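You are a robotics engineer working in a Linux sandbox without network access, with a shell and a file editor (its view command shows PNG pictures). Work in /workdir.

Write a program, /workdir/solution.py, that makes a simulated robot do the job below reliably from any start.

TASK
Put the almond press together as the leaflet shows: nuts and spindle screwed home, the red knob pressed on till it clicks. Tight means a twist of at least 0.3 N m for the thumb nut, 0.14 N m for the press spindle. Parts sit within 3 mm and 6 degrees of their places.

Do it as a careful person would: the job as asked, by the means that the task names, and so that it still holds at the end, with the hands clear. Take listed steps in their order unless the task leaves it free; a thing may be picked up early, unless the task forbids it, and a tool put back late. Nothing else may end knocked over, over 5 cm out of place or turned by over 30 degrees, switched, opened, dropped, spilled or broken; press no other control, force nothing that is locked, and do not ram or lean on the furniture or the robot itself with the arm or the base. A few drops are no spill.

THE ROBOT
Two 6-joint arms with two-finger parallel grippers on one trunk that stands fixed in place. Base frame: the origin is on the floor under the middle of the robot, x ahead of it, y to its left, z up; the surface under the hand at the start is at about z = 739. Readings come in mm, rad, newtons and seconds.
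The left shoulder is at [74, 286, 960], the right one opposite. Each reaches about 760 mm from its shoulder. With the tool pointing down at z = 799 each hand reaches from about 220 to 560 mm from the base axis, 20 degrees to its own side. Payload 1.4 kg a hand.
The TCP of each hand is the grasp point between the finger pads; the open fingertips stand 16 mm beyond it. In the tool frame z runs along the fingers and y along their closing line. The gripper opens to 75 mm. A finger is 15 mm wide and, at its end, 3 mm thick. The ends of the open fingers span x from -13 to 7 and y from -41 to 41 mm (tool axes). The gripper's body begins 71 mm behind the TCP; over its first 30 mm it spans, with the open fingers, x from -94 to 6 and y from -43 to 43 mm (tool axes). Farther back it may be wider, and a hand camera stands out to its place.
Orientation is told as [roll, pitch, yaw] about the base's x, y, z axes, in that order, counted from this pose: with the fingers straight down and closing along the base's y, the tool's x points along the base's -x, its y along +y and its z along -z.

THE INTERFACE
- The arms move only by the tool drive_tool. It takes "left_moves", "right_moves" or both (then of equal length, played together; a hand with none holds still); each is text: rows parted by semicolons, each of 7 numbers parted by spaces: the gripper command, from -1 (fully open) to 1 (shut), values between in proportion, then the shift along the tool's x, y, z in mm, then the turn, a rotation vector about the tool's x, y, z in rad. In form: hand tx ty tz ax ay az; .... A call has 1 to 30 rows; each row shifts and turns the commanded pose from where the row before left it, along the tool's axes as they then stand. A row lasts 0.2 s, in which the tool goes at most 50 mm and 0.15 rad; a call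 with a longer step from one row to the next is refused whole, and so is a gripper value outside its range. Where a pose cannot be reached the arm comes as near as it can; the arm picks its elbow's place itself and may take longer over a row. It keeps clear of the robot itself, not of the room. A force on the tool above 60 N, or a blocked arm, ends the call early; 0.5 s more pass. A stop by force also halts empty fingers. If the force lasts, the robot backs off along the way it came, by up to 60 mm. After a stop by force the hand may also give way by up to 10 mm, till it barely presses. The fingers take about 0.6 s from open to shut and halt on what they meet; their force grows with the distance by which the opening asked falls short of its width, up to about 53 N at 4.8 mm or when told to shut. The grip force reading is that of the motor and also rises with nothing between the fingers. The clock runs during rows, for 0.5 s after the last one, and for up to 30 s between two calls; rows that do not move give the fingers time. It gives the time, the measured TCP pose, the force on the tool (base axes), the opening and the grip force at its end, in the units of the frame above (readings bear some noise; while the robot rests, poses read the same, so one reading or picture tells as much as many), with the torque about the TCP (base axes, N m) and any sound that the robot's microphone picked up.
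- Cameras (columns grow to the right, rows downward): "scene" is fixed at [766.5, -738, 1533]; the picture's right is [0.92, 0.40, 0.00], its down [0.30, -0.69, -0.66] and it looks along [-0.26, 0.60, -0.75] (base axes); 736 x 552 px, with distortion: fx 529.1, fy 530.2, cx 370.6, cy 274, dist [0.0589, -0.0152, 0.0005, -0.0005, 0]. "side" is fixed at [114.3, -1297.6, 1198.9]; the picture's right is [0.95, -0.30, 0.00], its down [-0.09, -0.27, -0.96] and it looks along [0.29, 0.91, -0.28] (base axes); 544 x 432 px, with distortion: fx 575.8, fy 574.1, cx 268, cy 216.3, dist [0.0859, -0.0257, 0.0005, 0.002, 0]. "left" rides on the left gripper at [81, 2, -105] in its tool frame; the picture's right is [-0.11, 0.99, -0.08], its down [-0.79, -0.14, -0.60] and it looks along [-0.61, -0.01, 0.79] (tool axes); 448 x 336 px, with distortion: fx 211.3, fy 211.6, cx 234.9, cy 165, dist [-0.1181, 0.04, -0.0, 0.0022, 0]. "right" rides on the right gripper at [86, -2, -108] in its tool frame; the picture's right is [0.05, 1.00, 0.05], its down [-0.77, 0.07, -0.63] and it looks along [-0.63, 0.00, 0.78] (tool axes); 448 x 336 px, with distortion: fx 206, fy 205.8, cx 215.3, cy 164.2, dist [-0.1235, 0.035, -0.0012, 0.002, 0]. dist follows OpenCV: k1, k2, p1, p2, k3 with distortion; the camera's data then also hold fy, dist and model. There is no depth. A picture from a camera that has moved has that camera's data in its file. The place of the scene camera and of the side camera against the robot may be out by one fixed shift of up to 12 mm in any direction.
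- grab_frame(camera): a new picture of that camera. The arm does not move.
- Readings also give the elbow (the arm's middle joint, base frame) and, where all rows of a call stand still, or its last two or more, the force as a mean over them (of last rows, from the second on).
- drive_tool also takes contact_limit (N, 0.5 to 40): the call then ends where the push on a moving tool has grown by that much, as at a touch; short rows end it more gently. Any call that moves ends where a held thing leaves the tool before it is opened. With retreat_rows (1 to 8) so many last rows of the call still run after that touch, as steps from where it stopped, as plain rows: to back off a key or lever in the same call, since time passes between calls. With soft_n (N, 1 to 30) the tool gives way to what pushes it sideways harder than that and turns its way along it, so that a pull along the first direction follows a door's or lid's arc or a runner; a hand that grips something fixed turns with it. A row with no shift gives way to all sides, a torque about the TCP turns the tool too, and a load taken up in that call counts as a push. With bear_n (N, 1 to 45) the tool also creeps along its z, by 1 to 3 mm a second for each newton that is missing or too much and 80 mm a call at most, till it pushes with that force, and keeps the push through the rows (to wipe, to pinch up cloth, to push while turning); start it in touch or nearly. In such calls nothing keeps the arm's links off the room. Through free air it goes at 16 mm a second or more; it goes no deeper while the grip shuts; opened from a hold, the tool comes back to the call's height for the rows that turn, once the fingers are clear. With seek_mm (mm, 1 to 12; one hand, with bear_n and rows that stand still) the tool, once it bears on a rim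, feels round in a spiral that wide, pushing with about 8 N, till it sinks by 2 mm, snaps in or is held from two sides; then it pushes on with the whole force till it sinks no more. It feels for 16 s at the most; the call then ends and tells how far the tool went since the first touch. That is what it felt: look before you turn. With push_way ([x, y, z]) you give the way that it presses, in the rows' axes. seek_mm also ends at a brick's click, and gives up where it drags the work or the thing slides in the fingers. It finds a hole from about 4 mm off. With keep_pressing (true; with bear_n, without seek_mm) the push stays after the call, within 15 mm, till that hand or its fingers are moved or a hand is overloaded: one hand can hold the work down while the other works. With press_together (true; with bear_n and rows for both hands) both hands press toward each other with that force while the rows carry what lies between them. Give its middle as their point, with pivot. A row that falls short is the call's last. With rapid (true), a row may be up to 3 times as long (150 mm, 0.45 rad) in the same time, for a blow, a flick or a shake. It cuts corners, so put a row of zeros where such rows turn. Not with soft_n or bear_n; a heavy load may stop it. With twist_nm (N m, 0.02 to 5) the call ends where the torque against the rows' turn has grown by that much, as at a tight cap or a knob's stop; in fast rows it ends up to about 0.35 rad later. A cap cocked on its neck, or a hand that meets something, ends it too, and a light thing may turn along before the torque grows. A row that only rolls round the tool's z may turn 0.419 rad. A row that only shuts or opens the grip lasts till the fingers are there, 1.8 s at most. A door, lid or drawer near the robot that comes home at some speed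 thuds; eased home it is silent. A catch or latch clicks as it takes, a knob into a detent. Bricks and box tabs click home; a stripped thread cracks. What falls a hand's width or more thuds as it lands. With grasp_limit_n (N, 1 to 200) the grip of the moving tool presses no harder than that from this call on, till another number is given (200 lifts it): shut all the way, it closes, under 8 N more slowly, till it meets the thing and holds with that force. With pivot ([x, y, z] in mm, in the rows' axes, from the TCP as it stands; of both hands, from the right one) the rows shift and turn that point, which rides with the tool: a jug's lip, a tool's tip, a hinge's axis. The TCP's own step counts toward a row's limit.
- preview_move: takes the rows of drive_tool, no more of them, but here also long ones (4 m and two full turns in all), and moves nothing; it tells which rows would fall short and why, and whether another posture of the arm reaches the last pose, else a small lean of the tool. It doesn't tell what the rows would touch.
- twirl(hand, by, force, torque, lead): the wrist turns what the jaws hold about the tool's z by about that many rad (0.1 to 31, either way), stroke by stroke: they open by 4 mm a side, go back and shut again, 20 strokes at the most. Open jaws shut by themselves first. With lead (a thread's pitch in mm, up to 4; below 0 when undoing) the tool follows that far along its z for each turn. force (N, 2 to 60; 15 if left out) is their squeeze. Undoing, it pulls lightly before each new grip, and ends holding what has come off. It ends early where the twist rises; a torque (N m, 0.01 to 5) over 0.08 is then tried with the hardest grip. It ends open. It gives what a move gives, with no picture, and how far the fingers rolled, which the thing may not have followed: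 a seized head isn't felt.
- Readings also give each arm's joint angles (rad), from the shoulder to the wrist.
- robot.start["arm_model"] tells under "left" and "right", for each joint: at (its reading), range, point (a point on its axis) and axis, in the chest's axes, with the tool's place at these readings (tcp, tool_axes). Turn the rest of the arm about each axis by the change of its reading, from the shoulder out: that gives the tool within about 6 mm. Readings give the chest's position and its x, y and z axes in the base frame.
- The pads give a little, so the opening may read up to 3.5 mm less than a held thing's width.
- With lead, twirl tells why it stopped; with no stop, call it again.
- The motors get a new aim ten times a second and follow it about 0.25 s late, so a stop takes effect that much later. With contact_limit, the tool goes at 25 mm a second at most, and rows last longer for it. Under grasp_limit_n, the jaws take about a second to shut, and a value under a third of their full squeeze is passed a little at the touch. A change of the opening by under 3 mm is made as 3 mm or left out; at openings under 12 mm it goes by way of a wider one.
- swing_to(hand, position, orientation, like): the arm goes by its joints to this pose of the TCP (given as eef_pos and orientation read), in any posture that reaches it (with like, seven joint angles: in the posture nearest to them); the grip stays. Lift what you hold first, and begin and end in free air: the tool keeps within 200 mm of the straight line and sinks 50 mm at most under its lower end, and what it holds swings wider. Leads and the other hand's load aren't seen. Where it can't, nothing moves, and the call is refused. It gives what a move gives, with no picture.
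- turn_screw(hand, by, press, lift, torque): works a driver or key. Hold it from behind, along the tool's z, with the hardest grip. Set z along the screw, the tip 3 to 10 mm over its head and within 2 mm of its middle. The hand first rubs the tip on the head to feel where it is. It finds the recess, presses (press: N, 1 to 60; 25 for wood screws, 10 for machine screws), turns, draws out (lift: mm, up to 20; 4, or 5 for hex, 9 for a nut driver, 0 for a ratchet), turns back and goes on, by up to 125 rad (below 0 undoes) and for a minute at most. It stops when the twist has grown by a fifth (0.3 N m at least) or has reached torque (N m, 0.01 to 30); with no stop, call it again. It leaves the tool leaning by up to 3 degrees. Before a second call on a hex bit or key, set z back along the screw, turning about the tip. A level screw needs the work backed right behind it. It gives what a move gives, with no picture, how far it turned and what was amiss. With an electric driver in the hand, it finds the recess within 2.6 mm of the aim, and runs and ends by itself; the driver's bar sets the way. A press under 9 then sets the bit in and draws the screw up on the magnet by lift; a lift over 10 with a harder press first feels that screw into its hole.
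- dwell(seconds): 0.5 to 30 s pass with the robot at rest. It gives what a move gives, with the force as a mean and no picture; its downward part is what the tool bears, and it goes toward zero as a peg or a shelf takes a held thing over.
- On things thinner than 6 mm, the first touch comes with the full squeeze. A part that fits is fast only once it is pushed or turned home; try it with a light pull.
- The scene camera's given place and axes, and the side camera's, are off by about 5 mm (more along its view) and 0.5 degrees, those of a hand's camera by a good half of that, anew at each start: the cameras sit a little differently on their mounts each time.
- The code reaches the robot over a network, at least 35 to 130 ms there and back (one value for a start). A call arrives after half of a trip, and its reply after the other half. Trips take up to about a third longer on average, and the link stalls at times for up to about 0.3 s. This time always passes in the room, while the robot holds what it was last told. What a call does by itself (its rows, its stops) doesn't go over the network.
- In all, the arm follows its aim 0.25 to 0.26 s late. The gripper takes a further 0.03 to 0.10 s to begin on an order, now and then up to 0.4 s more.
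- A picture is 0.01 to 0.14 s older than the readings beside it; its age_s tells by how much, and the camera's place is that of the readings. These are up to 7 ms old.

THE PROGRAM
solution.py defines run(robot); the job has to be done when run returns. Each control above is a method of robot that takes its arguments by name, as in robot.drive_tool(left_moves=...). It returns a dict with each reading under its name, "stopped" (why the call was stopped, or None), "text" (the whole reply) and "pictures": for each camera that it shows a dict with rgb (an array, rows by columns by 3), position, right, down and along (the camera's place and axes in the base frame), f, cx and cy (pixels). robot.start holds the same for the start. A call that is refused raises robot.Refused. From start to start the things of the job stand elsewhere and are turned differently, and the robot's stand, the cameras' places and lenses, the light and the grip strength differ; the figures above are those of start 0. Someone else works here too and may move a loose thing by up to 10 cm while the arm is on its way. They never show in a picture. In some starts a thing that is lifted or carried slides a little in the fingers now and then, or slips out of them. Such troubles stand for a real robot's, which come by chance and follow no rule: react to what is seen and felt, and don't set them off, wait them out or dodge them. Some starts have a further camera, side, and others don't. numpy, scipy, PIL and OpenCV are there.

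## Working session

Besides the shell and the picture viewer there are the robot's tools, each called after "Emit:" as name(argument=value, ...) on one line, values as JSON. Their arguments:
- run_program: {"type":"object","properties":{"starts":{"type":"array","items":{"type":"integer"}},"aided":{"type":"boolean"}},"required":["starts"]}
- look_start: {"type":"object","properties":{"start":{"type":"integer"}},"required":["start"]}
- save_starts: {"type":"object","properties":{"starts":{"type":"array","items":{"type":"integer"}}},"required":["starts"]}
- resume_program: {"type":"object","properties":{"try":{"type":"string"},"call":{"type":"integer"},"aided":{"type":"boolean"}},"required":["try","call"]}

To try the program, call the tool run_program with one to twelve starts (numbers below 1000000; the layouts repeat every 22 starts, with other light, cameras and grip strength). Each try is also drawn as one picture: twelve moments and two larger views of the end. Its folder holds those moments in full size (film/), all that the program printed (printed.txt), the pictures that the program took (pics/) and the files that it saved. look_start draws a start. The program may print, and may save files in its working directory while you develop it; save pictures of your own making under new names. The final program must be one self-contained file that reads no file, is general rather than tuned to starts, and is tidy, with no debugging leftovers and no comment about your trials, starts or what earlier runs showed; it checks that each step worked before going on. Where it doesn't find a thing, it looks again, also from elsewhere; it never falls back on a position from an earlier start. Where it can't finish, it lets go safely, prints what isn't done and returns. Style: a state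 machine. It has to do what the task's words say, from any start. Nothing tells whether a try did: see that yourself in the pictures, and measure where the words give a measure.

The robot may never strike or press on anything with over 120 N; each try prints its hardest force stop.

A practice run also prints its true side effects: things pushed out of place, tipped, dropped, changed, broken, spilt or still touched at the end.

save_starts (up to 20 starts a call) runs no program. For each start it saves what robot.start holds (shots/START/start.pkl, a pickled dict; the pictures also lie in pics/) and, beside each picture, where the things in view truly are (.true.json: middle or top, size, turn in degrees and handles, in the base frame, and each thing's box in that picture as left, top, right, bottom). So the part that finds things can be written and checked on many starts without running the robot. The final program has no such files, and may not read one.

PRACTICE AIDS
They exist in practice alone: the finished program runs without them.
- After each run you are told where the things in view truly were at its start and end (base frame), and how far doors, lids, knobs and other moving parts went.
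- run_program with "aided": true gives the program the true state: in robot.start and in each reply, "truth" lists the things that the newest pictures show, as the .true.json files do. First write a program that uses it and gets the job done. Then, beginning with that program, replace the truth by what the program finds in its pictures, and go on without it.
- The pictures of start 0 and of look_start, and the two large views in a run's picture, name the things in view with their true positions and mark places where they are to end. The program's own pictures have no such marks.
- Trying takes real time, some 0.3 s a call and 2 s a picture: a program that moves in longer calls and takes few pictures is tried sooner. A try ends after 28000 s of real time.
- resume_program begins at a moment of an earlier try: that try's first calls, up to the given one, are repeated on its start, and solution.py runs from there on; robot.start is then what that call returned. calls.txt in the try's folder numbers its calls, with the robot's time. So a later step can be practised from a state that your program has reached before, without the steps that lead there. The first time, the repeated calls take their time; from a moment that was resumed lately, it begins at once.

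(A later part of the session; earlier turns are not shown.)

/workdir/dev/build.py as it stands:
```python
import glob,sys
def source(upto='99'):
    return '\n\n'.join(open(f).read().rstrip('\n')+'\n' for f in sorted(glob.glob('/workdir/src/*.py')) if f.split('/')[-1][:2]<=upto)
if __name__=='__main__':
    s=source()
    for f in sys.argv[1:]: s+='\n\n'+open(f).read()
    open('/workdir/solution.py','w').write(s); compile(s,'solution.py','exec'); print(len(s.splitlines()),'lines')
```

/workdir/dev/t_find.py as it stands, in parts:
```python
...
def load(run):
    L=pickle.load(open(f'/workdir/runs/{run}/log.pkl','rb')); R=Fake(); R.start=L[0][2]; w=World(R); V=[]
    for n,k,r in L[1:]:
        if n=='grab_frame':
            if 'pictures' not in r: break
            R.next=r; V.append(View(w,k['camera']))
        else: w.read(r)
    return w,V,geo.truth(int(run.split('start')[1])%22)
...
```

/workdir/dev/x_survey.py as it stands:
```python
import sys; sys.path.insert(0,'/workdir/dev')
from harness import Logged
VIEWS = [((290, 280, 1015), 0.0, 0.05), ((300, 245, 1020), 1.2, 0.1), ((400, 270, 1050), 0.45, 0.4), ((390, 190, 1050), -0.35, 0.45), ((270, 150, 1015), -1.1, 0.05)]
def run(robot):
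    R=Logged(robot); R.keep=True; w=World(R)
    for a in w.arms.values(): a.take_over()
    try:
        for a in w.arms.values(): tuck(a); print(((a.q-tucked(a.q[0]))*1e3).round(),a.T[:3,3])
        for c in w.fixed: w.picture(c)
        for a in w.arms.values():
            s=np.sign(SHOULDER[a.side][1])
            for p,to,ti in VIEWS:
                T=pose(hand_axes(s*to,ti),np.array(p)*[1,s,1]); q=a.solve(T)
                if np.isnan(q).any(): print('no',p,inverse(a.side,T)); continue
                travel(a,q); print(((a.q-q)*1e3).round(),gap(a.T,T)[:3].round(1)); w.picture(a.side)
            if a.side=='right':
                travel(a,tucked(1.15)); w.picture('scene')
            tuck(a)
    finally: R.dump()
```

Emit:
run_program(starts=[66,72,73,74,75,76,77,78], aided=true)

```text
start 66: the program ran to its end; ended at 57 s after 30 calls; force stops 0; side effects: none; picture: runs/008_start66/film.png
truly, at the start (base frame, mm): press base middle [476.0, -94.0, 839.0], turned -166.0 degrees; catch cup middle [309.0, -40.0, 757.0], turned 131.0 degrees; cup strainer middle [254.0, 220.0, 752.0], turned -147.0 degrees; drip pan middle [413.0, 134.0, 751.0], turned -70.0 degrees; sieve plate middle [290.0, 366.0, 749.0], turned 52.0 degrees; pulp basket middle [429.0, 373.0, 768.0], turned -8.0 degrees; press ram middle [589.0, 248.0, 772.0], turned -91.0 degrees; thrust cap middle [690.0, -434.0, 746.0], turned -46.0 degrees; press yoke middle [465.0, -355.0, 749.0], turned -73.0 degrees; spacer tube middle [585.0, -302.0, 794.0], turned -168.0 degrees; spacer tube middle [590.0, -365.0, 794.0], turned -8.0 degrees; press spindle middle [643.0, -158.0, 750.0], turned -49.0 degrees; press knob middle [372.0, -398.0, 747.0], turned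 142.0 degrees; thumb nut middle [377.0, -314.0, 747.0], turned 87.0 degrees; thumb nut middle [576.0, -518.0, 747.0], turned 36.0 degrees; spindle holder middle [590.0, -365.0, 753.0], turned -85.0 degrees
truly, at the end (base frame, mm): press base middle [476.0, -94.0, 839.0], turned -166.0 degrees; catch cup middle [309.0, -40.0, 757.0], turned 131.0 degrees; cup strainer middle [254.0, 220.0, 752.0], turned -147.0 degrees; drip pan middle [413.0, 134.0, 751.0], turned -70.0 degrees; sieve plate middle [290.0, 366.0, 749.0], turned 52.0 degrees; pulp basket middle [429.0, 373.0, 768.0], turned -8.0 degrees; press ram middle [589.0, 248.0, 772.0], turned -91.0 degrees; thrust cap middle [690.0, -434.0, 746.0], turned -46.0 degrees; press yoke middle [465.0, -355.0, 749.0], turned -73.0 degrees; spacer tube middle [585.0, -302.0, 794.0], turned -168.0 degrees; spacer tube middle [590.0, -365.0, 794.0], turned -8.0 degrees; press spindle middle [643.0, -158.0, 750.0], turned -49.0 degrees; press knob middle [372.0, -398.0, 747.0], turned 142.0 degrees; thumb nut middle [377.0, -314.0, 747.0], turned 87.0 degrees; thumb nut middle [576.0, -518.0, 747.0], turned 36.0 degrees; spindle holder middle [590.0, -365.0, 753.0], turned -85.0 degrees
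[ 0.  5.  2.  1. -4.  2.] [ 278.89425368  256.73341634 1052.51803068]
[ 0.  3.  1. -4. -0.  4.] [ 279.56559473 -254.44340876 1053.25498806]
[-6.  2.  8. -4.  1. -8.] [0.7 1.7 2.2]
[ 1. -0.  7. -1.  3. 10.] [ 1.5 -0.2  1.7]
[-0.  5. -2. -3.  1.  2.] [-1.3  0.5  0.9]
[ 1.  0. -5.  4.  2. -0.] [-0.  -0.1 -1.2]
[-1. -4.  4.  3.  0. -2.] [ 1.5 -0.8 -0.1]
[-1.  6. -1.  3.  3.  1.] [0.3 0.8 0.9]
[ 2. -1.  0.  2.  1.  1.] [ 0.7 -0.1 -0.2]
[ 1.  5. -3.  2. -5. -1.] [-0.2 -1.2  1. ]
[-2.  3.  1. -0.  2. -1.] [-0.6  0.9  1.3]
[-1. -7.  6. -4. -3. -4.] [ 0.4  0.2 -0.1]

start 72: the program ran to its end; ended at 58 s after 30 calls; force stops 0; side effects: none; picture: runs/008_start72/film.png
truly, at the start (base frame, mm): press base middle [478.0, -173.0, 841.0], turned 127.0 degrees; catch cup middle [481.0, 237.0, 758.0], turned -57.0 degrees; cup strainer middle [565.0, 2.0, 752.0], turned 59.0 degrees; drip pan middle [332.0, 109.0, 751.0], turned 13.0 degrees; sieve plate middle [325.0, 290.0, 749.0], turned -169.0 degrees; pulp basket middle [482.0, 110.0, 768.0], turned -165.0 degrees; press ram middle [620.0, 137.0, 772.0], turned -65.0 degrees; thrust cap middle [392.0, -374.0, 746.0], turned -10.0 degrees; press yoke middle [464.0, -473.0, 749.0], turned 101.0 degrees; spacer tube middle [586.0, -366.0, 795.0], turned 20.0 degrees; spacer tube middle [588.0, -430.0, 795.0], turned 163.0 degrees; press spindle middle [359.0, -492.0, 750.0], turned -90.0 degrees; press knob middle [660.0, -296.0, 747.0], turned -90.0 degrees; thumb nut middle [379.0, -530.0, 747.0], turned 102.0 degrees; thumb nut middle [302.0, -390.0, 747.0], turned -47.0 degrees
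truly, at the end (base frame, mm): press base middle [478.0, -173.0, 841.0], turned 127.0 degrees; catch cup middle [481.0, 237.0, 758.0], turned -57.0 degrees; cup strainer middle [565.0, 2.0, 752.0], turned 59.0 degrees; drip pan middle [332.0, 109.0, 751.0], turned 13.0 degrees; sieve plate middle [325.0, 290.0, 749.0], turned -169.0 degrees; pulp basket middle [482.0, 110.0, 768.0], turned -165.0 degrees; press ram middle [620.0, 137.0, 772.0], turned -65.0 degrees; thrust cap middle [392.0, -374.0, 746.0], turned -10.0 degrees; press yoke middle [464.0, -473.0, 749.0], turned 101.0 degrees; spacer tube middle [586.0, -366.0, 795.0], turned 20.0 degrees; spacer tube middle [588.0, -430.0, 795.0], turned 163.0 degrees; press spindle middle [359.0, -492.0, 750.0], turned -90.0 degrees; press knob middle [660.0, -296.0, 747.0], turned -90.0 degrees; thumb nut middle [379.0, -530.0, 747.0], turned 102.0 degrees; thumb nut middle [302.0, -390.0, 747.0], turned -47.0 degrees
[ 0.  3. -0. -2.  2. -4.] [ 279.13869047  253.71997013 1053.42452341]
[ 0.  2.  4. -1. -1.  1.] [ 278.54655488 -255.93175901 1052.57304387]
[ 1.  2.  5. -1.  0.  4.] [ 0.8 -0.4  1.6]
[ 0. -6.  8.  2. -1. -1.] [ 2.4 -0.4  0.7]
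[ 2.  6. -3. -2. -2.  1.] [-1.7 -0.8  0.8]
[-1.  7. -7. -1. -4. -2.] [-2.1  0.4  0.3]
[ 3. -3.  1.  8.  5.  5.] [ 1.7 -1.6 -0.7]
[-1. 10. -3.  5.  1.  2.] [0.1 0.4 1.4]
[ 1. -2.  4. -5. -1. -5.] [-0.2 -0.3  0.4]
[ 0.  1.  3. -0. -3. -9.] [ 0.7 -0.2  1.2]
[ 3.  5. -6.  2.  6.  8.] [-0.8 -0.6 -0.2]
[ 0. -4.  5. -2.  0. -4.] [0.5 0.6 0.2]

start 73: the program ran to its end; ended at 58 s after 30 calls; force stops 0; side effects: none; picture: runs/008_start73/film.png
truly, at the start (base frame, mm): press base middle [422.0, -145.0, 843.0], turned -152.0 degrees; catch cup middle [316.0, 21.0, 758.0], turned 145.0 degrees; cup strainer middle [301.0, 95.0, 752.0], turned 62.0 degrees; drip pan middle [461.0, 81.0, 751.0], turned -180.0 degrees; sieve plate middle [235.0, 239.0, 750.0], turned -132.0 degrees; pulp basket middle [585.0, 23.0, 769.0], turned -44.0 degrees; press ram middle [426.0, 276.0, 773.0], turned -153.0 degrees; thrust cap middle [412.0, -545.0, 746.0], turned 127.0 degrees; press yoke middle [392.0, -416.0, 750.0], turned -154.0 degrees; spacer tube middle [596.0, -303.0, 797.0], turned -83.0 degrees; spacer tube middle [585.0, -367.0, 797.0], turned 131.0 degrees; press spindle middle [709.0, -238.0, 751.0], turned 53.0 degrees; press knob middle [763.0, -310.0, 747.0], turned 25.0 degrees; thumb nut middle [265.0, -177.0, 748.0], turned -162.0 degrees; thumb nut middle [303.0, -346.0, 748.0], turned -73.0 degrees; spindle holder middle [585.0, -367.0, 754.0], turned -100.0 degrees
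truly, at the end (base frame, mm): press base middle [422.0, -145.0, 843.0], turned -152.0 degrees; catch cup middle [316.0, 21.0, 758.0], turned 145.0 degrees; cup strainer middle [301.0, 95.0, 752.0], turned 62.0 degrees; drip pan middle [461.0, 81.0, 751.0], turned -180.0 degrees; sieve plate middle [235.0, 239.0, 750.0], turned -132.0 degrees; pulp basket middle [585.0, 23.0, 769.0], turned -44.0 degrees; press ram middle [426.0, 276.0, 773.0], turned -153.0 degrees; thrust cap middle [412.0, -545.0, 746.0], turned 127.0 degrees; press yoke middle [392.0, -416.0, 750.0], turned -154.0 degrees; spacer tube middle [596.0, -303.0, 797.0], turned -83.0 degrees; spacer tube middle [585.0, -367.0, 797.0], turned 131.0 degrees; press spindle middle [709.0, -238.0, 751.0], turned 53.0 degrees; press knob middle [763.0, -310.0, 747.0], turned 25.0 degrees; thumb nut middle [265.0, -177.0, 748.0], turned -162.0 degrees; thumb nut middle [303.0, -346.0, 748.0], turned -73.0 degrees; spindle holder middle [585.0, -367.0, 754.0], turned -100.0 degrees
[  0.  -5.  14. -13.   1.   5.] [ 278.79271158  255.07019043 1051.60971452]
[ 0.  1.  3. -4.  5.  4.] [ 278.86547413 -254.18507879 1052.98467406]
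[-2.  6.  1.  6.  0. -4.] [1.3 0.6 1.2]
[  0.   9. -10.   3.  -2.   0.] [-1.7 -0.2 -0.3]
[ 3. -5. 10. -2. -1.  1.] [ 1.6 -1.5  1.4]
[ 0.  1. -2.  7. -2.  1.] [ 0.9 -0.8  0.1]
[-2.  1. -9.  7.  0. -2.] [ 0.3  0.6 -1.8]
[ 5.  1.  6.  3. -1. 10.] [ 1.9 -1.7  1.4]
[-7.  3. -1.  4. -5. -5.] [0.4 1.  0.1]
[ 2.  5. -6.  5. -0. -1.] [-0.2 -0.6  0.2]
[-5. -1.  1. -3.  5. -4.] [-1.4  2.5 -0.5]
[ -4.   3.   2.  -5.  -1. -10.] [-1.7  0.3  1.1]

start 74: the program ran to its end; ended at 57 s after 30 calls; force stops 0; side effects: none; picture: runs/008_start74/film.png
truly, at the start (base frame, mm): press base middle [620.0, 189.0, 833.0], turned 90.0 degrees; catch cup middle [477.0, 330.0, 751.0], turned 51.0 degrees; cup strainer middle [176.0, 527.0, 745.0], turned -36.0 degrees; drip pan middle [388.0, 189.0, 744.0], turned -51.0 degrees; sieve plate middle [372.0, -44.0, 742.0], turned -152.0 degrees; pulp basket middle [407.0, 592.0, 761.0], turned 108.0 degrees; press ram middle [428.0, 451.0, 765.0], turned -6.0 degrees; thrust cap middle [376.0, -175.0, 739.0], turned -179.0 degrees; press yoke middle [503.0, -146.0, 742.0], turned 124.0 degrees; spacer tube middle [579.0, 3.0, 788.0], turned 140.0 degrees; spacer tube middle [593.0, -58.0, 788.0], turned 139.0 degrees; press spindle middle [477.0, 28.0, 743.0], turned -110.0 degrees; press knob middle [415.0, -246.0, 740.0], turned -4.0 degrees; thumb nut middle [411.0, 21.0, 741.0], turned -141.0 degrees; thumb nut middle [277.0, 531.0, 741.0], turned -37.0 degrees; almond press leaflet middle [622.0, 543.0, 873.0], turned -78.0 degrees
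truly, at the end (base frame, mm): press base middle [620.0, 189.0, 833.0], turned 90.0 degrees; catch cup middle [477.0, 330.0, 751.0], turned 51.0 degrees; cup strainer middle [176.0, 527.0, 745.0], turned -36.0 degrees; drip pan middle [388.0, 189.0, 744.0], turned -51.0 degrees; sieve plate middle [372.0, -44.0, 742.0], turned -152.0 degrees; pulp basket middle [407.0, 592.0, 761.0], turned 108.0 degrees; press ram middle [428.0, 451.0, 765.0], turned -6.0 degrees; thrust cap middle [376.0, -175.0, 739.0], turned -179.0 degrees; press yoke middle [503.0, -146.0, 742.0], turned 124.0 degrees; spacer tube middle [579.0, 3.0, 788.0], turned 140.0 degrees; spacer tube middle [593.0, -58.0, 788.0], turned 139.0 degrees; press spindle middle [477.0, 28.0, 743.0], turned -110.0 degrees; press knob middle [415.0, -246.0, 740.0], turned -4.0 degrees; thumb nut middle [411.0, 21.0, 741.0], turned -141.0 degrees; thumb nut middle [277.0, 531.0, 741.0], turned -37.0 degrees
[ 0.  7. -2. 11.  2. -0.] [ 276.85341646  255.2616039  1052.4277406 ]
[ 0.  8. -2. -3. -9.  5.] [ 280.00482699 -253.65440381 1053.06026026]
[-4.  1.  5. -3. -1. -2.] [0.3 0.8 1.3]
[ 1. -1.  2. -2. -1.  3.] [-0.  -0.5  0.2]
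[ 3.  4. -2. -1.  5.  1.] [-0.9 -0.   0.7]
[ 3. -1.  2. -4.  2.  5.] [-0.7 -0.5 -0. ]
[-2.  2. -1.  0. -0. -4.] [0.3 0.8 0.1]
[-0.  3.  5.  4.  1. -2.] [1.9 0.5 1.6]
[-1. -2.  4.  0.  0. -2.] [1.1 0.4 0.5]
[ 1.  4.  1. -2.  2.  0.] [-0.8 -0.1  1.1]
[-3. -3.  2. -3.  3. -5.] [-0.5  1.5 -0.3]
[ 1. -1.  2. -2.  3. -1.] [-0.1  0.2  0.3]

start 75: the program ran to its end; ended at 57 s after 30 calls; force stops 0; side effects: none; picture: runs/008_start75/film.png
truly, at the start (base frame, mm): press base middle [457.0, 120.0, 835.0], turned -24.0 degrees; catch cup middle [671.0, 268.0, 755.0], turned -177.0 degrees; cup strainer middle [578.0, 31.0, 750.0], turned 22.0 degrees; drip pan middle [568.0, 340.0, 749.0], turned 84.0 degrees; sieve plate middle [427.0, 485.0, 747.0], turned -22.0 degrees; pulp basket middle [321.0, 185.0, 765.0], turned 167.0 degrees; press ram middle [418.0, 598.0, 769.0], turned -12.0 degrees; thrust cap middle [274.0, 51.0, 744.0], turned 140.0 degrees; press yoke middle [364.0, -396.0, 747.0], turned -139.0 degrees; spacer tube middle [523.0, -74.0, 791.0], turned -64.0 degrees; spacer tube middle [482.0, -120.0, 791.0], turned 162.0 degrees; press spindle middle [486.0, -264.0, 748.0], turned 23.0 degrees; press knob middle [573.0, -228.0, 745.0], turned 10.0 degrees; thumb nut middle [333.0, -223.0, 745.0], turned 153.0 degrees; thumb nut middle [689.0, 406.0, 745.0], turned -98.0 degrees; spindle holder middle [482.0, -120.0, 751.0], turned -132.0 degrees
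truly, at the end (base frame, mm): press base middle [457.0, 120.0, 835.0], turned -24.0 degrees; catch cup middle [671.0, 268.0, 755.0], turned -177.0 degrees; cup strainer middle [578.0, 31.0, 750.0], turned 22.0 degrees; drip pan middle [568.0, 340.0, 749.0], turned 84.0 degrees; sieve plate middle [427.0, 485.0, 747.0], turned -22.0 degrees; pulp basket middle [321.0, 185.0, 765.0], turned 167.0 degrees; press ram middle [418.0, 598.0, 769.0], turned -12.0 degrees; thrust cap middle [274.0, 51.0, 744.0], turned 140.0 degrees; press yoke middle [364.0, -396.0, 747.0], turned -139.0 degrees; spacer tube middle [523.0, -74.0, 791.0], turned -64.0 degrees; spacer tube middle [482.0, -120.0, 791.0], turned 162.0 degrees; press spindle middle [486.0, -264.0, 748.0], turned 23.0 degrees; press knob middle [573.0, -228.0, 745.0], turned 10.0 degrees; thumb nut middle [333.0, -223.0, 745.0], turned 153.0 degrees; thumb nut middle [689.0, 406.0, 745.0], turned -98.0 degrees; spindle holder middle [482.0, -120.0, 751.0], turned -132.0 degrees
[ 0.  3. -0. -0. -1. -4.] [ 278.75853574  254.57334941 1053.43827705]
[ 0. -0.  3. -1. -6.  7.] [ 278.38269674 -255.10911982 1053.29028423]
[  1.   3.   6.  -5. -11.  -1.] [-0.3 -2.   2.1]
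[-0.  1.  2.  0. 11. -0.] [0.6 1.8 0.5]
[ 2.  3.  1. -1.  5.  8.] [-0.1 -0.2  1.3]
[-3.  2.  3. -0. -8. -6.] [ 0.1 -0.2  1.4]
[ 2. -1. -2. -1.  2. -2.] [-0.5  0.2 -0.5]
[ 4.  6.  4. -3.  1.  1.] [-0.1 -0.6  2.3]
[ 2. -2.  6.  0. -1.  2.] [ 1.4 -0.5  1. ]
[ 0.  7. -8. -0. -1. -2.] [-2.  -0.4  0.1]
[-2.  6. -4. -1.  1. -2.] [-1.8  0.5  0.4]
[ 0.  2. -3.  2.  1. -3.] [-0.5 -0.1 -0.2]

start 76: the program ran to its end; ended at 60 s after 30 calls; force stops 0; side effects: none; picture: runs/008_start76/film.png
truly, at the start (base frame, mm): press base middle [500.0, 118.0, 846.0], turned -100.0 degrees; catch cup middle [325.0, 264.0, 764.0], turned 45.0 degrees; cup strainer middle [375.0, -239.0, 758.0], turned 44.0 degrees; drip pan middle [455.0, 328.0, 757.0], turned 174.0 degrees; sieve plate middle [316.0, 605.0, 756.0], turned 13.0 degrees; pulp basket middle [479.0, 557.0, 775.0], turned -84.0 degrees; press ram middle [600.0, 364.0, 779.0], turned -97.0 degrees; thrust cap middle [330.0, -283.0, 753.0], turned -172.0 degrees; press yoke middle [486.0, -29.0, 756.0], turned 174.0 degrees; spacer tube middle [516.0, -143.0, 801.0], turned 49.0 degrees; spacer tube middle [494.0, -202.0, 801.0], turned 106.0 degrees; press spindle middle [592.0, -223.0, 757.0], turned -164.0 degrees; press knob middle [632.0, -300.0, 754.0], turned -3.0 degrees; thumb nut middle [284.0, 382.0, 754.0], turned 166.0 degrees; thumb nut middle [328.0, -111.0, 754.0], turned -40.0 degrees; spindle holder middle [494.0, -202.0, 760.0], turned -110.0 degrees
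truly, at the end (base frame, mm): press base middle [500.0, 118.0, 846.0], turned -100.0 degrees; catch cup middle [325.0, 264.0, 764.0], turned 45.0 degrees; cup strainer middle [375.0, -239.0, 758.0], turned 44.0 degrees; drip pan middle [455.0, 328.0, 757.0], turned 174.0 degrees; sieve plate middle [316.0, 605.0, 756.0], turned 13.0 degrees; pulp basket middle [479.0, 557.0, 775.0], turned -84.0 degrees; press ram middle [600.0, 364.0, 779.0], turned -97.0 degrees; thrust cap middle [330.0, -283.0, 753.0], turned -172.0 degrees; press yoke middle [486.0, -29.0, 756.0], turned 174.0 degrees; spacer tube middle [516.0, -143.0, 801.0], turned 49.0 degrees; spacer tube middle [494.0, -202.0, 801.0], turned 106.0 degrees; press spindle middle [592.0, -223.0, 757.0], turned -164.0 degrees; press knob middle [632.0, -300.0, 754.0], turned -3.0 degrees; thumb nut middle [284.0, 382.0, 754.0], turned 166.0 degrees; thumb nut middle [328.0, -111.0, 754.0], turned -40.0 degrees; spindle holder middle [494.0, -202.0, 760.0], turned -110.0 degrees
[ 0.  3.  2. -2.  2.  5.] [ 279.47703313  257.17678282 1052.91404314]
[ 0. 10. -3. -4. -3.  2.] [ 280.77508642 -254.12362394 1053.02016423]
[ 1.  3.  5. -3. -2. -6.] [ 0.2 -0.3  1.9]
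[-10.  -1.   6.   3.  -3.  -7.] [2.2 1.6 1.4]
[ 0.  5. -9.  8.  5.  2.] [ 0.   0.5 -0.5]
[ 1.  3. -5. -7. -1.  1.] [-2.9  0.2 -1.1]
[ 1. -5.  7. -1.  3.  4.] [ 1.1 -0.8  0.5]
[-1.  4.  6. -0.  3. -5.] [0.9 1.  2. ]
[-1. -6.  7.  2. -1.  4.] [2.  0.2 0.3]
[-4.  6. -6.  1. -3. -7.] [-1.2  1.2  0.2]
[ 0.  3.  4. -8.  2.  4.] [-1.5 -0.4  1.7]
[ -1.  -3.   0.   0. -10.   3.] [ 1.2 -1.1 -0.5]

start 77: the program ran to its end; ended at 58 s after 30 calls; force stops 0; side effects: none; picture: runs/008_start77/film.png
truly, at the start (base frame, mm): press base middle [486.0, -118.0, 846.0], turned -83.0 degrees; catch cup middle [330.0, -133.0, 767.0], turned -158.0 degrees; cup strainer middle [658.0, -458.0, 761.0], turned 29.0 degrees; drip pan middle [540.0, 177.0, 760.0], turned 140.0 degrees; sieve plate middle [356.0, -475.0, 758.0], turned -16.0 degrees; pulp basket middle [544.0, 371.0, 777.0], turned 176.0 degrees; press ram middle [713.0, -124.0, 780.0], turned -141.0 degrees; thrust cap middle [467.0, -463.0, 755.0], turned 152.0 degrees; press yoke middle [558.0, -399.0, 758.0], turned -88.0 degrees; spacer tube middle [710.0, -220.0, 802.0], turned -51.0 degrees; spacer tube middle [698.0, -280.0, 802.0], turned -171.0 degrees; press spindle middle [414.0, -401.0, 759.0], turned 178.0 degrees; press knob middle [349.0, 209.0, 756.0], turned 74.0 degrees; thumb nut middle [430.0, 11.0, 757.0], turned -27.0 degrees; thumb nut middle [322.0, -279.0, 757.0], turned -20.0 degrees
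truly, at the end (base frame, mm): press base middle [486.0, -118.0, 846.0], turned -83.0 degrees; catch cup middle [330.0, -133.0, 767.0], turned -158.0 degrees; cup strainer middle [658.0, -458.0, 761.0], turned 29.0 degrees; drip pan middle [540.0, 177.0, 760.0], turned 140.0 degrees; sieve plate middle [356.0, -475.0, 758.0], turned -16.0 degrees; pulp basket middle [544.0, 371.0, 777.0], turned 176.0 degrees; press ram middle [713.0, -124.0, 780.0], turned -141.0 degrees; thrust cap middle [467.0, -463.0, 755.0], turned 152.0 degrees; press yoke middle [558.0, -399.0, 758.0], turned -88.0 degrees; spacer tube middle [710.0, -220.0, 802.0], turned -51.0 degrees; spacer tube middle [698.0, -280.0, 802.0], turned -171.0 degrees; press spindle middle [414.0, -401.0, 759.0], turned 178.0 degrees; press knob middle [349.0, 209.0, 756.0], turned 74.0 degrees; thumb nut middle [430.0, 11.0, 757.0], turned -27.0 degrees; thumb nut middle [322.0, -279.0, 757.0], turned -20.0 degrees
[ 0. -2.  5. -2. -1.  1.] [ 278.13662883  255.27186446 1052.94763299]
[ 0.  4.  1. -0.  2. -5.] [ 278.98314566 -256.17415923 1053.00847249]
[-1.  2.  7. -2. -7. -2.] [ 0.9 -0.9  2.1]
[ 1.  2.  4. -3.  5.  3.] [0.2 0.6 1.1]
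[-4.  2. -1. -3. -2.  0.] [-1.1  1.1  0.3]
[-1.  1. -0. -4. -2.  3.] [-1.1  0.   0.1]
[-1.  3. -5.  6.  2. -2.] [ 0.5  0.4 -0.4]
[ 1.  6.  2. -2. -0.  4.] [-0.3 -0.4  1.9]
[ 1. -4.  4. -3. -1. -1.] [ 0.3 -0.3 -0.1]
[ -1.   8. -12.  10.   0.   2.] [-0.3  0.1 -0.5]
[-2.  6. -1. -8. -2.  1.] [-2.8 -0.4  1.1]
[-2. -2. -2. -0. -2. -4.] [-0.4  0.  -0.9]

start 78: the program ran to its end; ended at 56 s after 30 calls; force stops 0; side effects: none; picture: runs/008_start78/film.png
truly, at the start (base frame, mm): press base middle [478.0, 155.0, 841.0], turned -89.0 degrees; catch cup middle [535.0, 572.0, 760.0], turned -179.0 degrees; cup strainer middle [321.0, 157.0, 754.0], turned 180.0 degrees; drip pan middle [353.0, 306.0, 753.0], turned 84.0 degrees; sieve plate middle [657.0, 48.0, 752.0], turned 85.0 degrees; pulp basket middle [596.0, 470.0, 770.0], turned -153.0 degrees; press ram middle [529.0, 404.0, 774.0], turned 80.0 degrees; thrust cap middle [438.0, -314.0, 748.0], turned -44.0 degrees; press yoke middle [429.0, -161.0, 752.0], turned -11.0 degrees; spacer tube middle [585.0, -60.0, 796.0], turned -38.0 degrees; spacer tube middle [596.0, -121.0, 796.0], turned -88.0 degrees; press spindle middle [716.0, -60.0, 752.0], turned 142.0 degrees; press knob middle [338.0, 489.0, 749.0], turned 167.0 degrees; thumb nut middle [400.0, -74.0, 750.0], turned -26.0 degrees; thumb nut middle [306.0, 75.0, 750.0], turned 145.0 degrees; spindle holder middle [596.0, -121.0, 756.0], turned -80.0 degrees
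truly, at the end (base frame, mm): press base middle [478.0, 155.0, 841.0], turned -89.0 degrees; catch cup middle [535.0, 572.0, 760.0], turned -179.0 degrees; cup strainer middle [321.0, 157.0, 754.0], turned 180.0 degrees; drip pan middle [353.0, 306.0, 753.0], turned 84.0 degrees; sieve plate middle [657.0, 48.0, 752.0], turned 85.0 degrees; pulp basket middle [596.0, 470.0, 770.0], turned -153.0 degrees; press ram middle [529.0, 404.0, 774.0], turned 80.0 degrees; thrust cap middle [438.0, -314.0, 748.0], turned -44.0 degrees; press yoke middle [429.0, -161.0, 752.0], turned -11.0 degrees; spacer tube middle [585.0, -60.0, 796.0], turned -38.0 degrees; spacer tube middle [596.0, -121.0, 796.0], turned -88.0 degrees; press spindle middle [716.0, -60.0, 752.0], turned 142.0 degrees; press knob middle [338.0, 489.0, 749.0], turned 167.0 degrees; thumb nut middle [400.0, -74.0, 750.0], turned -26.0 degrees; thumb nut middle [306.0, 75.0, 750.0], turned 145.0 degrees
[ 0.  8. -2. -2.  5.  6.] [ 279.90293845  254.65519533 1052.83143867]
[ 0.  1.  2. -4. -3.  1.] [ 279.12724146 -254.26214761 1053.3249983 ]
[ 1.  2.  4.  4. -1.  2.] [ 1.5 -0.6  1.1]
[-1. -2.  5.  0. -2. -3.] [ 1.  -0.2  0.7]
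[-1.  2.  1. -4.  2. -3.] [-1.   0.8  0.8]
[-2.  2.  1. -5. -6.  4.] [-1.2  0.1  0.5]
[ 2. -4.  2.  2.  4. -2.] [ 1.1 -0.5 -0.5]
[ 1.  2.  5. -2.  4. -4.] [0.4 0.7 1.6]
[-2.  2.  1.  5.  1.  4.] [1.2 0.8 0.7]
[-0.  7. -4.  1.  4.  2.] [-1.2  0.5  1.3]
[-2.  3. -1. -0. -4.  0.] [-0.4 -0.2  0.4]
[-0. -6.  6. -3. -1. -2.] [0.8 0.5 0.1]
```

```bash
cd /workdir && sed -i 's/; print(((a.q-tucked.*$//; s/ print(((a.q-q)\*1e3).round(),gap(a.T,T)\[:3\].round(1));//' dev/x_survey.py && python3 dev/build.py dev/x_survey.py && python3 - <<'E'
import pickle,glob
for r in sorted(glob.glob('/workdir/runs/008*')):
    L=pickle.load(open(r+'/log.pkl','rb'))
    for n,k,x in L:
        t=[t for t in x.get('truth',[]) if 'leaf' in t['name']]
        if t: print(r[-2:],{k:v for k,v in t[0].items() if k not in('box','name')}); break
    print({t['name'] for n,k,x in L for t in x.get('truth',[])}-{'press base','catch cup','cup strainer','drip pan','sieve plate','pulp basket','press ram','thrust cap','press yoke','spacer tube','press spindle','press knob','thumb nut'})
E
```

```text
1372 lines
66 {'centre': [780.0, 203.0, 866.0], 'size': [403.0, 185.0, 255.0], 'yaw': -86.0, 'tilt': 0, 'foot_top_z': [739.0, 994.0]}
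{'almond press leaflet', 'spindle holder'}
72 {'centre': [781.0, 178.0, 868.0], 'size': [410.0, 188.0, 259.0], 'yaw': -86.0, 'tilt': 0, 'foot_top_z': [739.0, 998.0]}
{'almond press leaflet', 'spindle holder'}
73 {'centre': [758.0, 191.0, 863.0], 'size': [392.0, 180.0, 248.0], 'yaw': -80.0, 'tilt': 0, 'foot_top_z': [739.0, 987.0]}
{'almond press leaflet', 'spindle holder'}
74 {'centre': [622.0, 543.0, 873.0], 'size': [446.0, 204.0, 282.0], 'yaw': -78.0, 'tilt': 0, 'foot_top_z': [732.0, 1014.0]}
{'almond press leaflet', 'spindle holder'}
{'spindle holder'}
{'spindle holder'}
{'spindle holder'}
{'spindle holder'}
```

Emit:
run_program(starts=[79,80,81,82,83,84,85], aided=true)

```text
start 79: the program ran to its end; ended at 57 s after 30 calls; force stops 0; side effects: none; picture: runs/009_start79/film.png
truly, at the start (base frame, mm): press base middle [516.0, 257.0, 841.0], turned 8.0 degrees; catch cup middle [258.0, 151.0, 759.0], turned 2.0 degrees; cup strainer middle [165.0, 466.0, 753.0], turned -96.0 degrees; drip pan middle [503.0, 455.0, 752.0], turned -122.0 degrees; sieve plate middle [516.0, -200.0, 750.0], turned -147.0 degrees; pulp basket middle [292.0, 511.0, 769.0], turned -119.0 degrees; press ram middle [283.0, 334.0, 773.0], turned 155.0 degrees; thrust cap middle [306.0, 249.0, 747.0], turned 7.0 degrees; press yoke middle [378.0, 118.0, 750.0], turned -92.0 degrees; spacer tube middle [627.0, 14.0, 796.0], turned -58.0 degrees; spacer tube middle [613.0, -47.0, 796.0], turned 98.0 degrees; press spindle middle [481.0, -103.0, 751.0], turned -78.0 degrees; press knob middle [389.0, 667.0, 748.0], turned 100.0 degrees; thumb nut middle [292.0, 93.0, 748.0], turned -61.0 degrees; thumb nut middle [307.0, -24.0, 748.0], turned 70.0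 degrees
truly, at the end (base frame, mm): press base middle [516.0, 257.0, 841.0], turned 8.0 degrees; catch cup middle [258.0, 151.0, 759.0], turned 2.0 degrees; cup strainer middle [165.0, 466.0, 753.0], turned -96.0 degrees; drip pan middle [503.0, 455.0, 752.0], turned -122.0 degrees; sieve plate middle [516.0, -200.0, 750.0], turned -147.0 degrees; pulp basket middle [292.0, 511.0, 769.0], turned -119.0 degrees; press ram middle [283.0, 334.0, 773.0], turned 155.0 degrees; thrust cap middle [306.0, 249.0, 747.0], turned 7.0 degrees; press yoke middle [378.0, 118.0, 750.0], turned -92.0 degrees; spacer tube middle [627.0, 14.0, 796.0], turned -58.0 degrees; spacer tube middle [613.0, -47.0, 796.0], turned 98.0 degrees; press spindle middle [481.0, -103.0, 751.0], turned -78.0 degrees; press knob middle [389.0, 667.0, 748.0], turned 100.0 degrees; thumb nut middle [292.0, 93.0, 748.0], turned -61.0 degrees; thumb nut middle [307.0, -24.0, 748.0], turned 70.0 degrees

start 80: the program ran to its end; ended at 58 s after 30 calls; force stops 0; side effects: none; picture: runs/009_start80/film.png
truly, at the start (base frame, mm): press base middle [534.0, 155.0, 848.0], turned -102.0 degrees; catch cup middle [344.0, 265.0, 764.0], turned -4.0 degrees; cup strainer middle [406.0, 390.0, 758.0], turned -103.0 degrees; drip pan middle [512.0, 359.0, 757.0], turned -88.0 degrees; sieve plate middle [490.0, -233.0, 756.0], turned 52.0 degrees; pulp basket middle [434.0, 591.0, 775.0], turned 82.0 degrees; press ram middle [629.0, 406.0, 779.0], turned 148.0 degrees; thrust cap middle [402.0, -8.0, 752.0], turned -139.0 degrees; press yoke middle [511.0, -77.0, 756.0], turned 95.0 degrees; spacer tube middle [622.0, -52.0, 802.0], turned -106.0 degrees; spacer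 tube middle [607.0, -115.0, 802.0], turned 110.0 degrees; press spindle middle [677.0, 33.0, 757.0], turned 71.0 degrees; press knob middle [480.0, 452.0, 753.0], turned 101.0 degrees; thumb nut middle [514.0, -340.0, 754.0], turned 142.0 degrees; thumb nut middle [319.0, -318.0, 754.0], turned -13.0 degrees; spindle holder middle [607.0, -115.0, 760.0], turned -104.0 degrees
truly, at the end (base frame, mm): press base middle [534.0, 155.0, 848.0], turned -102.0 degrees; catch cup middle [344.0, 265.0, 764.0], turned -4.0 degrees; cup strainer middle [406.0, 390.0, 758.0], turned -103.0 degrees; drip pan middle [512.0, 359.0, 757.0], turned -88.0 degrees; sieve plate middle [490.0, -233.0, 756.0], turned 52.0 degrees; pulp basket middle [434.0, 591.0, 775.0], turned 82.0 degrees; press ram middle [629.0, 406.0, 779.0], turned 148.0 degrees; thrust cap middle [402.0, -8.0, 752.0], turned -139.0 degrees; press yoke middle [511.0, -77.0, 756.0], turned 95.0 degrees; spacer tube middle [622.0, -52.0, 802.0], turned -106.0 degrees; spacer tube middle [607.0, -115.0, 802.0], turned 110.0 degrees; press spindle middle [677.0, 33.0, 757.0], turned 71.0 degrees; press knob middle [480.0, 452.0, 753.0], turned 101.0 degrees; thumb nut middle [514.0, -340.0, 754.0], turned 142.0 degrees; thumb nut middle [319.0, -318.0, 754.0], turned -13.0 degrees

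start 81: the program ran to its end; ended at 59 s after 30 calls; force stops 0; side effects: none; picture: runs/009_start81/film.png
truly, at the start (base frame, mm): press base middle [516.0, 100.0, 846.0], turned -53.0 degrees; catch cup middle [314.0, 319.0, 763.0], turned 91.0 degrees; cup strainer middle [593.0, 370.0, 757.0], turned 109.0 degrees; drip pan middle [455.0, 300.0, 756.0], turned -106.0 degrees; sieve plate middle [415.0, 653.0, 754.0], turned -51.0 degrees; pulp basket middle [342.0, 448.0, 773.0], turned -12.0 degrees; press ram middle [577.0, 533.0, 777.0], turned -74.0 degrees; thrust cap middle [303.0, 58.0, 751.0], turned -60.0 degrees; press yoke middle [727.0, -104.0, 754.0], turned -66.0 degrees; spacer tube middle [476.0, -86.0, 800.0], turned -79.0 degrees; spacer tube middle [524.0, -128.0, 800.0], turned 97.0 degrees; press spindle middle [397.0, -114.0, 755.0], turned 30.0 degrees; press knob middle [313.0, -215.0, 752.0], turned -78.0 degrees; thumb nut middle [345.0, 182.0, 752.0], turned 92.0 degrees; thumb nut middle [335.0, 261.0, 752.0], turned -54.0 degrees; spindle holder middle [524.0, -128.0, 759.0], turned -41.0 degrees
truly, at the end (base frame, mm): press base middle [516.0, 100.0, 846.0], turned -53.0 degrees; catch cup middle [314.0, 319.0, 763.0], turned 91.0 degrees; cup strainer middle [593.0, 370.0, 757.0], turned 109.0 degrees; drip pan middle [455.0, 300.0, 756.0], turned -106.0 degrees; sieve plate middle [415.0, 653.0, 754.0], turned -51.0 degrees; pulp basket middle [342.0, 448.0, 773.0], turned -12.0 degrees; press ram middle [577.0, 533.0, 777.0], turned -74.0 degrees; thrust cap middle [303.0, 58.0, 751.0], turned -60.0 degrees; press yoke middle [727.0, -104.0, 754.0], turned -66.0 degrees; spacer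 tube middle [476.0, -86.0, 800.0], turned -79.0 degrees; spacer tube middle [524.0, -128.0, 800.0], turned 97.0 degrees; press spindle middle [397.0, -114.0, 755.0], turned 30.0 degrees; press knob middle [313.0, -215.0, 752.0], turned -78.0 degrees; thumb nut middle [345.0, 182.0, 752.0], turned 92.0 degrees; thumb nut middle [335.0, 261.0, 752.0], turned -54.0 degrees; spindle holder middle [524.0, -128.0, 759.0], turned -41.0 degrees

start 82: the program ran to its end; ended at 58 s after 30 calls; force stops 0; side effects: none; picture: runs/009_start82/film.png
truly, at the start (base frame, mm): press base middle [533.0, -104.0, 843.0], turned -76.0 degrees; catch cup middle [338.0, -214.0, 762.0], turned -146.0 degrees; cup strainer middle [701.0, -493.0, 756.0], turned -57.0 degrees; drip pan middle [591.0, 132.0, 755.0], turned 168.0 degrees; sieve plate middle [429.0, -581.0, 754.0], turned 39.0 degrees; pulp basket middle [502.0, 282.0, 773.0], turned 153.0 degrees; press ram middle [340.0, -86.0, 776.0], turned -36.0 degrees; thrust cap middle [531.0, -548.0, 751.0], turned -59.0 degrees; press yoke middle [424.0, -329.0, 754.0], turned 144.0 degrees; spacer tube middle [548.0, -358.0, 799.0], turned 128.0 degrees; spacer tube middle [564.0, -418.0, 799.0], turned 51.0 degrees; press spindle middle [620.0, -274.0, 755.0], turned 46.0 degrees; press knob middle [301.0, 236.0, 752.0], turned -40.0 degrees; thumb nut middle [487.0, -503.0, 752.0], turned 7.0 degrees; thumb nut middle [387.0, 18.0, 752.0], turned 125.0 degrees; spindle holder middle [564.0, -418.0, 758.0], turned -75.0 degrees
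truly, at the end (base frame, mm): press base middle [533.0, -104.0, 843.0], turned -76.0 degrees; catch cup middle [338.0, -214.0, 762.0], turned -146.0 degrees; cup strainer middle [701.0, -493.0, 756.0], turned -57.0 degrees; drip pan middle [591.0, 132.0, 755.0], turned 168.0 degrees; sieve plate middle [429.0, -581.0, 754.0], turned 39.0 degrees; pulp basket middle [502.0, 282.0, 773.0], turned 153.0 degrees; press ram middle [340.0, -86.0, 776.0], turned -36.0 degrees; thrust cap middle [531.0, -548.0, 751.0], turned -59.0 degrees; press yoke middle [424.0, -329.0, 754.0], turned 144.0 degrees; spacer tube middle [548.0, -358.0, 799.0], turned 128.0 degrees; spacer tube middle [564.0, -418.0, 799.0], turned 51.0 degrees; press spindle middle [620.0, -274.0, 755.0], turned 46.0 degrees; press knob middle [301.0, 236.0, 752.0], turned -40.0 degrees; thumb nut middle [487.0, -503.0, 752.0], turned 7.0 degrees; thumb nut middle [387.0, 18.0, 752.0], turned 125.0 degrees; spindle holder middle [564.0, -418.0, 758.0], turned -75.0 degrees

start 83: the program ran to its end; ended at 56 s after 30 calls; force stops 0; side effects: none; picture: runs/009_start83/film.png
truly, at the start (base frame, mm): press base middle [516.0, 206.0, 843.0], turned -53.0 degrees; catch cup middle [302.0, 232.0, 758.0], turned 150.0 degrees; cup strainer middle [351.0, -60.0, 752.0], turned -147.0 degrees; drip pan middle [413.0, 437.0, 751.0], turned -82.0 degrees; sieve plate middle [514.0, 685.0, 750.0], turned -159.0 degrees; pulp basket middle [369.0, 591.0, 769.0], turned -61.0 degrees; press ram middle [583.0, 453.0, 773.0], turned 42.0 degrees; thrust cap middle [257.0, 451.0, 746.0], turned -14.0 degrees; press yoke middle [738.0, -28.0, 750.0], turned -69.0 degrees;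 spacer tube middle [569.0, -33.0, 797.0], turned -84.0 degrees; spacer tube middle [586.0, -95.0, 797.0], turned -34.0 degrees; press spindle middle [408.0, -140.0, 751.0], turned -164.0 degrees; press knob middle [514.0, -305.0, 747.0], turned 3.0 degrees; thumb nut middle [346.0, 295.0, 748.0], turned -144.0 degrees; thumb nut middle [407.0, -25.0, 748.0], turned -60.0 degrees
truly, at the end (base frame, mm): press base middle [516.0, 206.0, 843.0], turned -53.0 degrees; catch cup middle [302.0, 232.0, 758.0], turned 150.0 degrees; cup strainer middle [351.0, -60.0, 752.0], turned -147.0 degrees; drip pan middle [413.0, 437.0, 751.0], turned -82.0 degrees; sieve plate middle [514.0, 685.0, 750.0], turned -159.0 degrees; pulp basket middle [369.0, 591.0, 769.0], turned -61.0 degrees; press ram middle [583.0, 453.0, 773.0], turned 42.0 degrees; thrust cap middle [257.0, 451.0, 746.0], turned -14.0 degrees; press yoke middle [738.0, -28.0, 750.0], turned -69.0 degrees; spacer tube middle [569.0, -33.0, 797.0], turned -84.0 degrees; spacer tube middle [586.0, -95.0, 797.0], turned -34.0 degrees; press spindle middle [408.0, -140.0, 751.0], turned -164.0 degrees; press knob middle [514.0, -305.0, 747.0], turned 3.0 degrees; thumb nut middle [346.0, 295.0, 748.0], turned -144.0 degrees; thumb nut middle [407.0, -25.0, 748.0], turned -60.0 degrees

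start 84: the program ran to its end; ended at 59 s after 30 calls; force stops 0; side effects: none; picture: runs/009_start84/film.png
truly, at the start (base frame, mm): press base middle [392.0, -71.0, 831.0], turned -172.0 degrees; catch cup middle [240.0, 127.0, 751.0], turned 77.0 degrees; cup strainer middle [234.0, -32.0, 745.0], turned 32.0 degrees; drip pan middle [572.0, 56.0, 744.0], turned -169.0 degrees; sieve plate middle [314.0, 350.0, 743.0], turned -144.0 degrees; pulp basket middle [345.0, -304.0, 761.0], turned 71.0 degrees; press ram middle [489.0, 181.0, 765.0], turned 21.0 degrees; thrust cap middle [527.0, -553.0, 740.0], turned 36.0 degrees; press yoke middle [414.0, -475.0, 743.0], turned 95.0 degrees; spacer tube middle [637.0, -384.0, 787.0], turned -27.0 degrees; spacer tube middle [631.0, -444.0, 787.0], turned 8.0 degrees; press spindle middle [354.0, -522.0, 744.0], turned -159.0 degrees; press knob middle [506.0, -321.0, 741.0], turned 103.0 degrees; thumb nut middle [477.0, -201.0, 741.0], turned 69.0 degrees; thumb nut middle [431.0, -604.0, 741.0], turned -147.0 degrees
truly, at the end (base frame, mm): press base middle [392.0, -71.0, 831.0], turned -172.0 degrees; catch cup middle [240.0, 127.0, 751.0], turned 77.0 degrees; cup strainer middle [234.0, -32.0, 745.0], turned 32.0 degrees; drip pan middle [572.0, 56.0, 744.0], turned -169.0 degrees; sieve plate middle [314.0, 350.0, 743.0], turned -144.0 degrees; pulp basket middle [345.0, -304.0, 761.0], turned 71.0 degrees; press ram middle [489.0, 181.0, 765.0], turned 21.0 degrees; thrust cap middle [527.0, -553.0, 740.0], turned 36.0 degrees; press yoke middle [414.0, -475.0, 743.0], turned 95.0 degrees; spacer tube middle [637.0, -384.0, 787.0], turned -27.0 degrees; spacer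 tube middle [631.0, -444.0, 787.0], turned 8.0 degrees; press spindle middle [354.0, -522.0, 744.0], turned -159.0 degrees; press knob middle [506.0, -321.0, 741.0], turned 103.0 degrees; thumb nut middle [477.0, -201.0, 741.0], turned 69.0 degrees; thumb nut middle [431.0, -604.0, 741.0], turned -147.0 degrees

start 85: the program ran to its end; ended at 56 s after 30 calls; force stops 0; side effects: none; picture: runs/009_start85/film.png
truly, at the start (base frame, mm): press base middle [554.0, 200.0, 842.0], turned -152.0 degrees; catch cup middle [220.0, 524.0, 762.0], turned 169.0 degrees; cup strainer middle [366.0, -254.0, 757.0], turned -105.0 degrees; drip pan middle [479.0, 436.0, 756.0], turned 145.0 degrees; sieve plate middle [353.0, 518.0, 754.0], turned -66.0 degrees; pulp basket middle [460.0, 658.0, 772.0], turned -73.0 degrees; press ram middle [383.0, 366.0, 776.0], turned 111.0 degrees; thrust cap middle [333.0, -65.0, 751.0], turned 154.0 degrees; press yoke middle [348.0, 64.0, 754.0], turned 117.0 degrees; spacer tube middle [543.0, 7.0, 798.0], turned -178.0 degrees; spacer tube middle [537.0, -53.0, 798.0], turned 19.0 degrees; press spindle middle [736.0, 22.0, 755.0], turned 59.0 degrees; press knob middle [349.0, 675.0, 752.0], turned -131.0 degrees; thumb nut middle [489.0, -294.0, 752.0], turned -127.0 degrees; thumb nut middle [395.0, -106.0, 752.0], turned -123.0 degrees; spindle holder middle [537.0, -53.0, 758.0], turned -96.0 degrees
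truly, at the end (base frame, mm): press base middle [554.0, 200.0, 842.0], turned -152.0 degrees; catch cup middle [220.0, 524.0, 762.0], turned 169.0 degrees; cup strainer middle [366.0, -254.0, 757.0], turned -105.0 degrees; drip pan middle [479.0, 436.0, 756.0], turned 145.0 degrees; sieve plate middle [353.0, 518.0, 754.0], turned -66.0 degrees; pulp basket middle [460.0, 658.0, 772.0], turned -73.0 degrees; press ram middle [383.0, 366.0, 776.0], turned 111.0 degrees; thrust cap middle [333.0, -65.0, 751.0], turned 154.0 degrees; press yoke middle [348.0, 64.0, 754.0], turned 117.0 degrees; spacer tube middle [543.0, 7.0, 798.0], turned -178.0 degrees; spacer tube middle [537.0, -53.0, 798.0], turned 19.0 degrees; press spindle middle [736.0, 22.0, 755.0], turned 59.0 degrees; press knob middle [349.0, 675.0, 752.0], turned -131.0 degrees; thumb nut middle [489.0, -294.0, 752.0], turned -127.0 degrees; thumb nut middle [395.0, -106.0, 752.0], turned -123.0 degrees; spindle holder middle [537.0, -53.0, 758.0], turned -96.0 degrees
```

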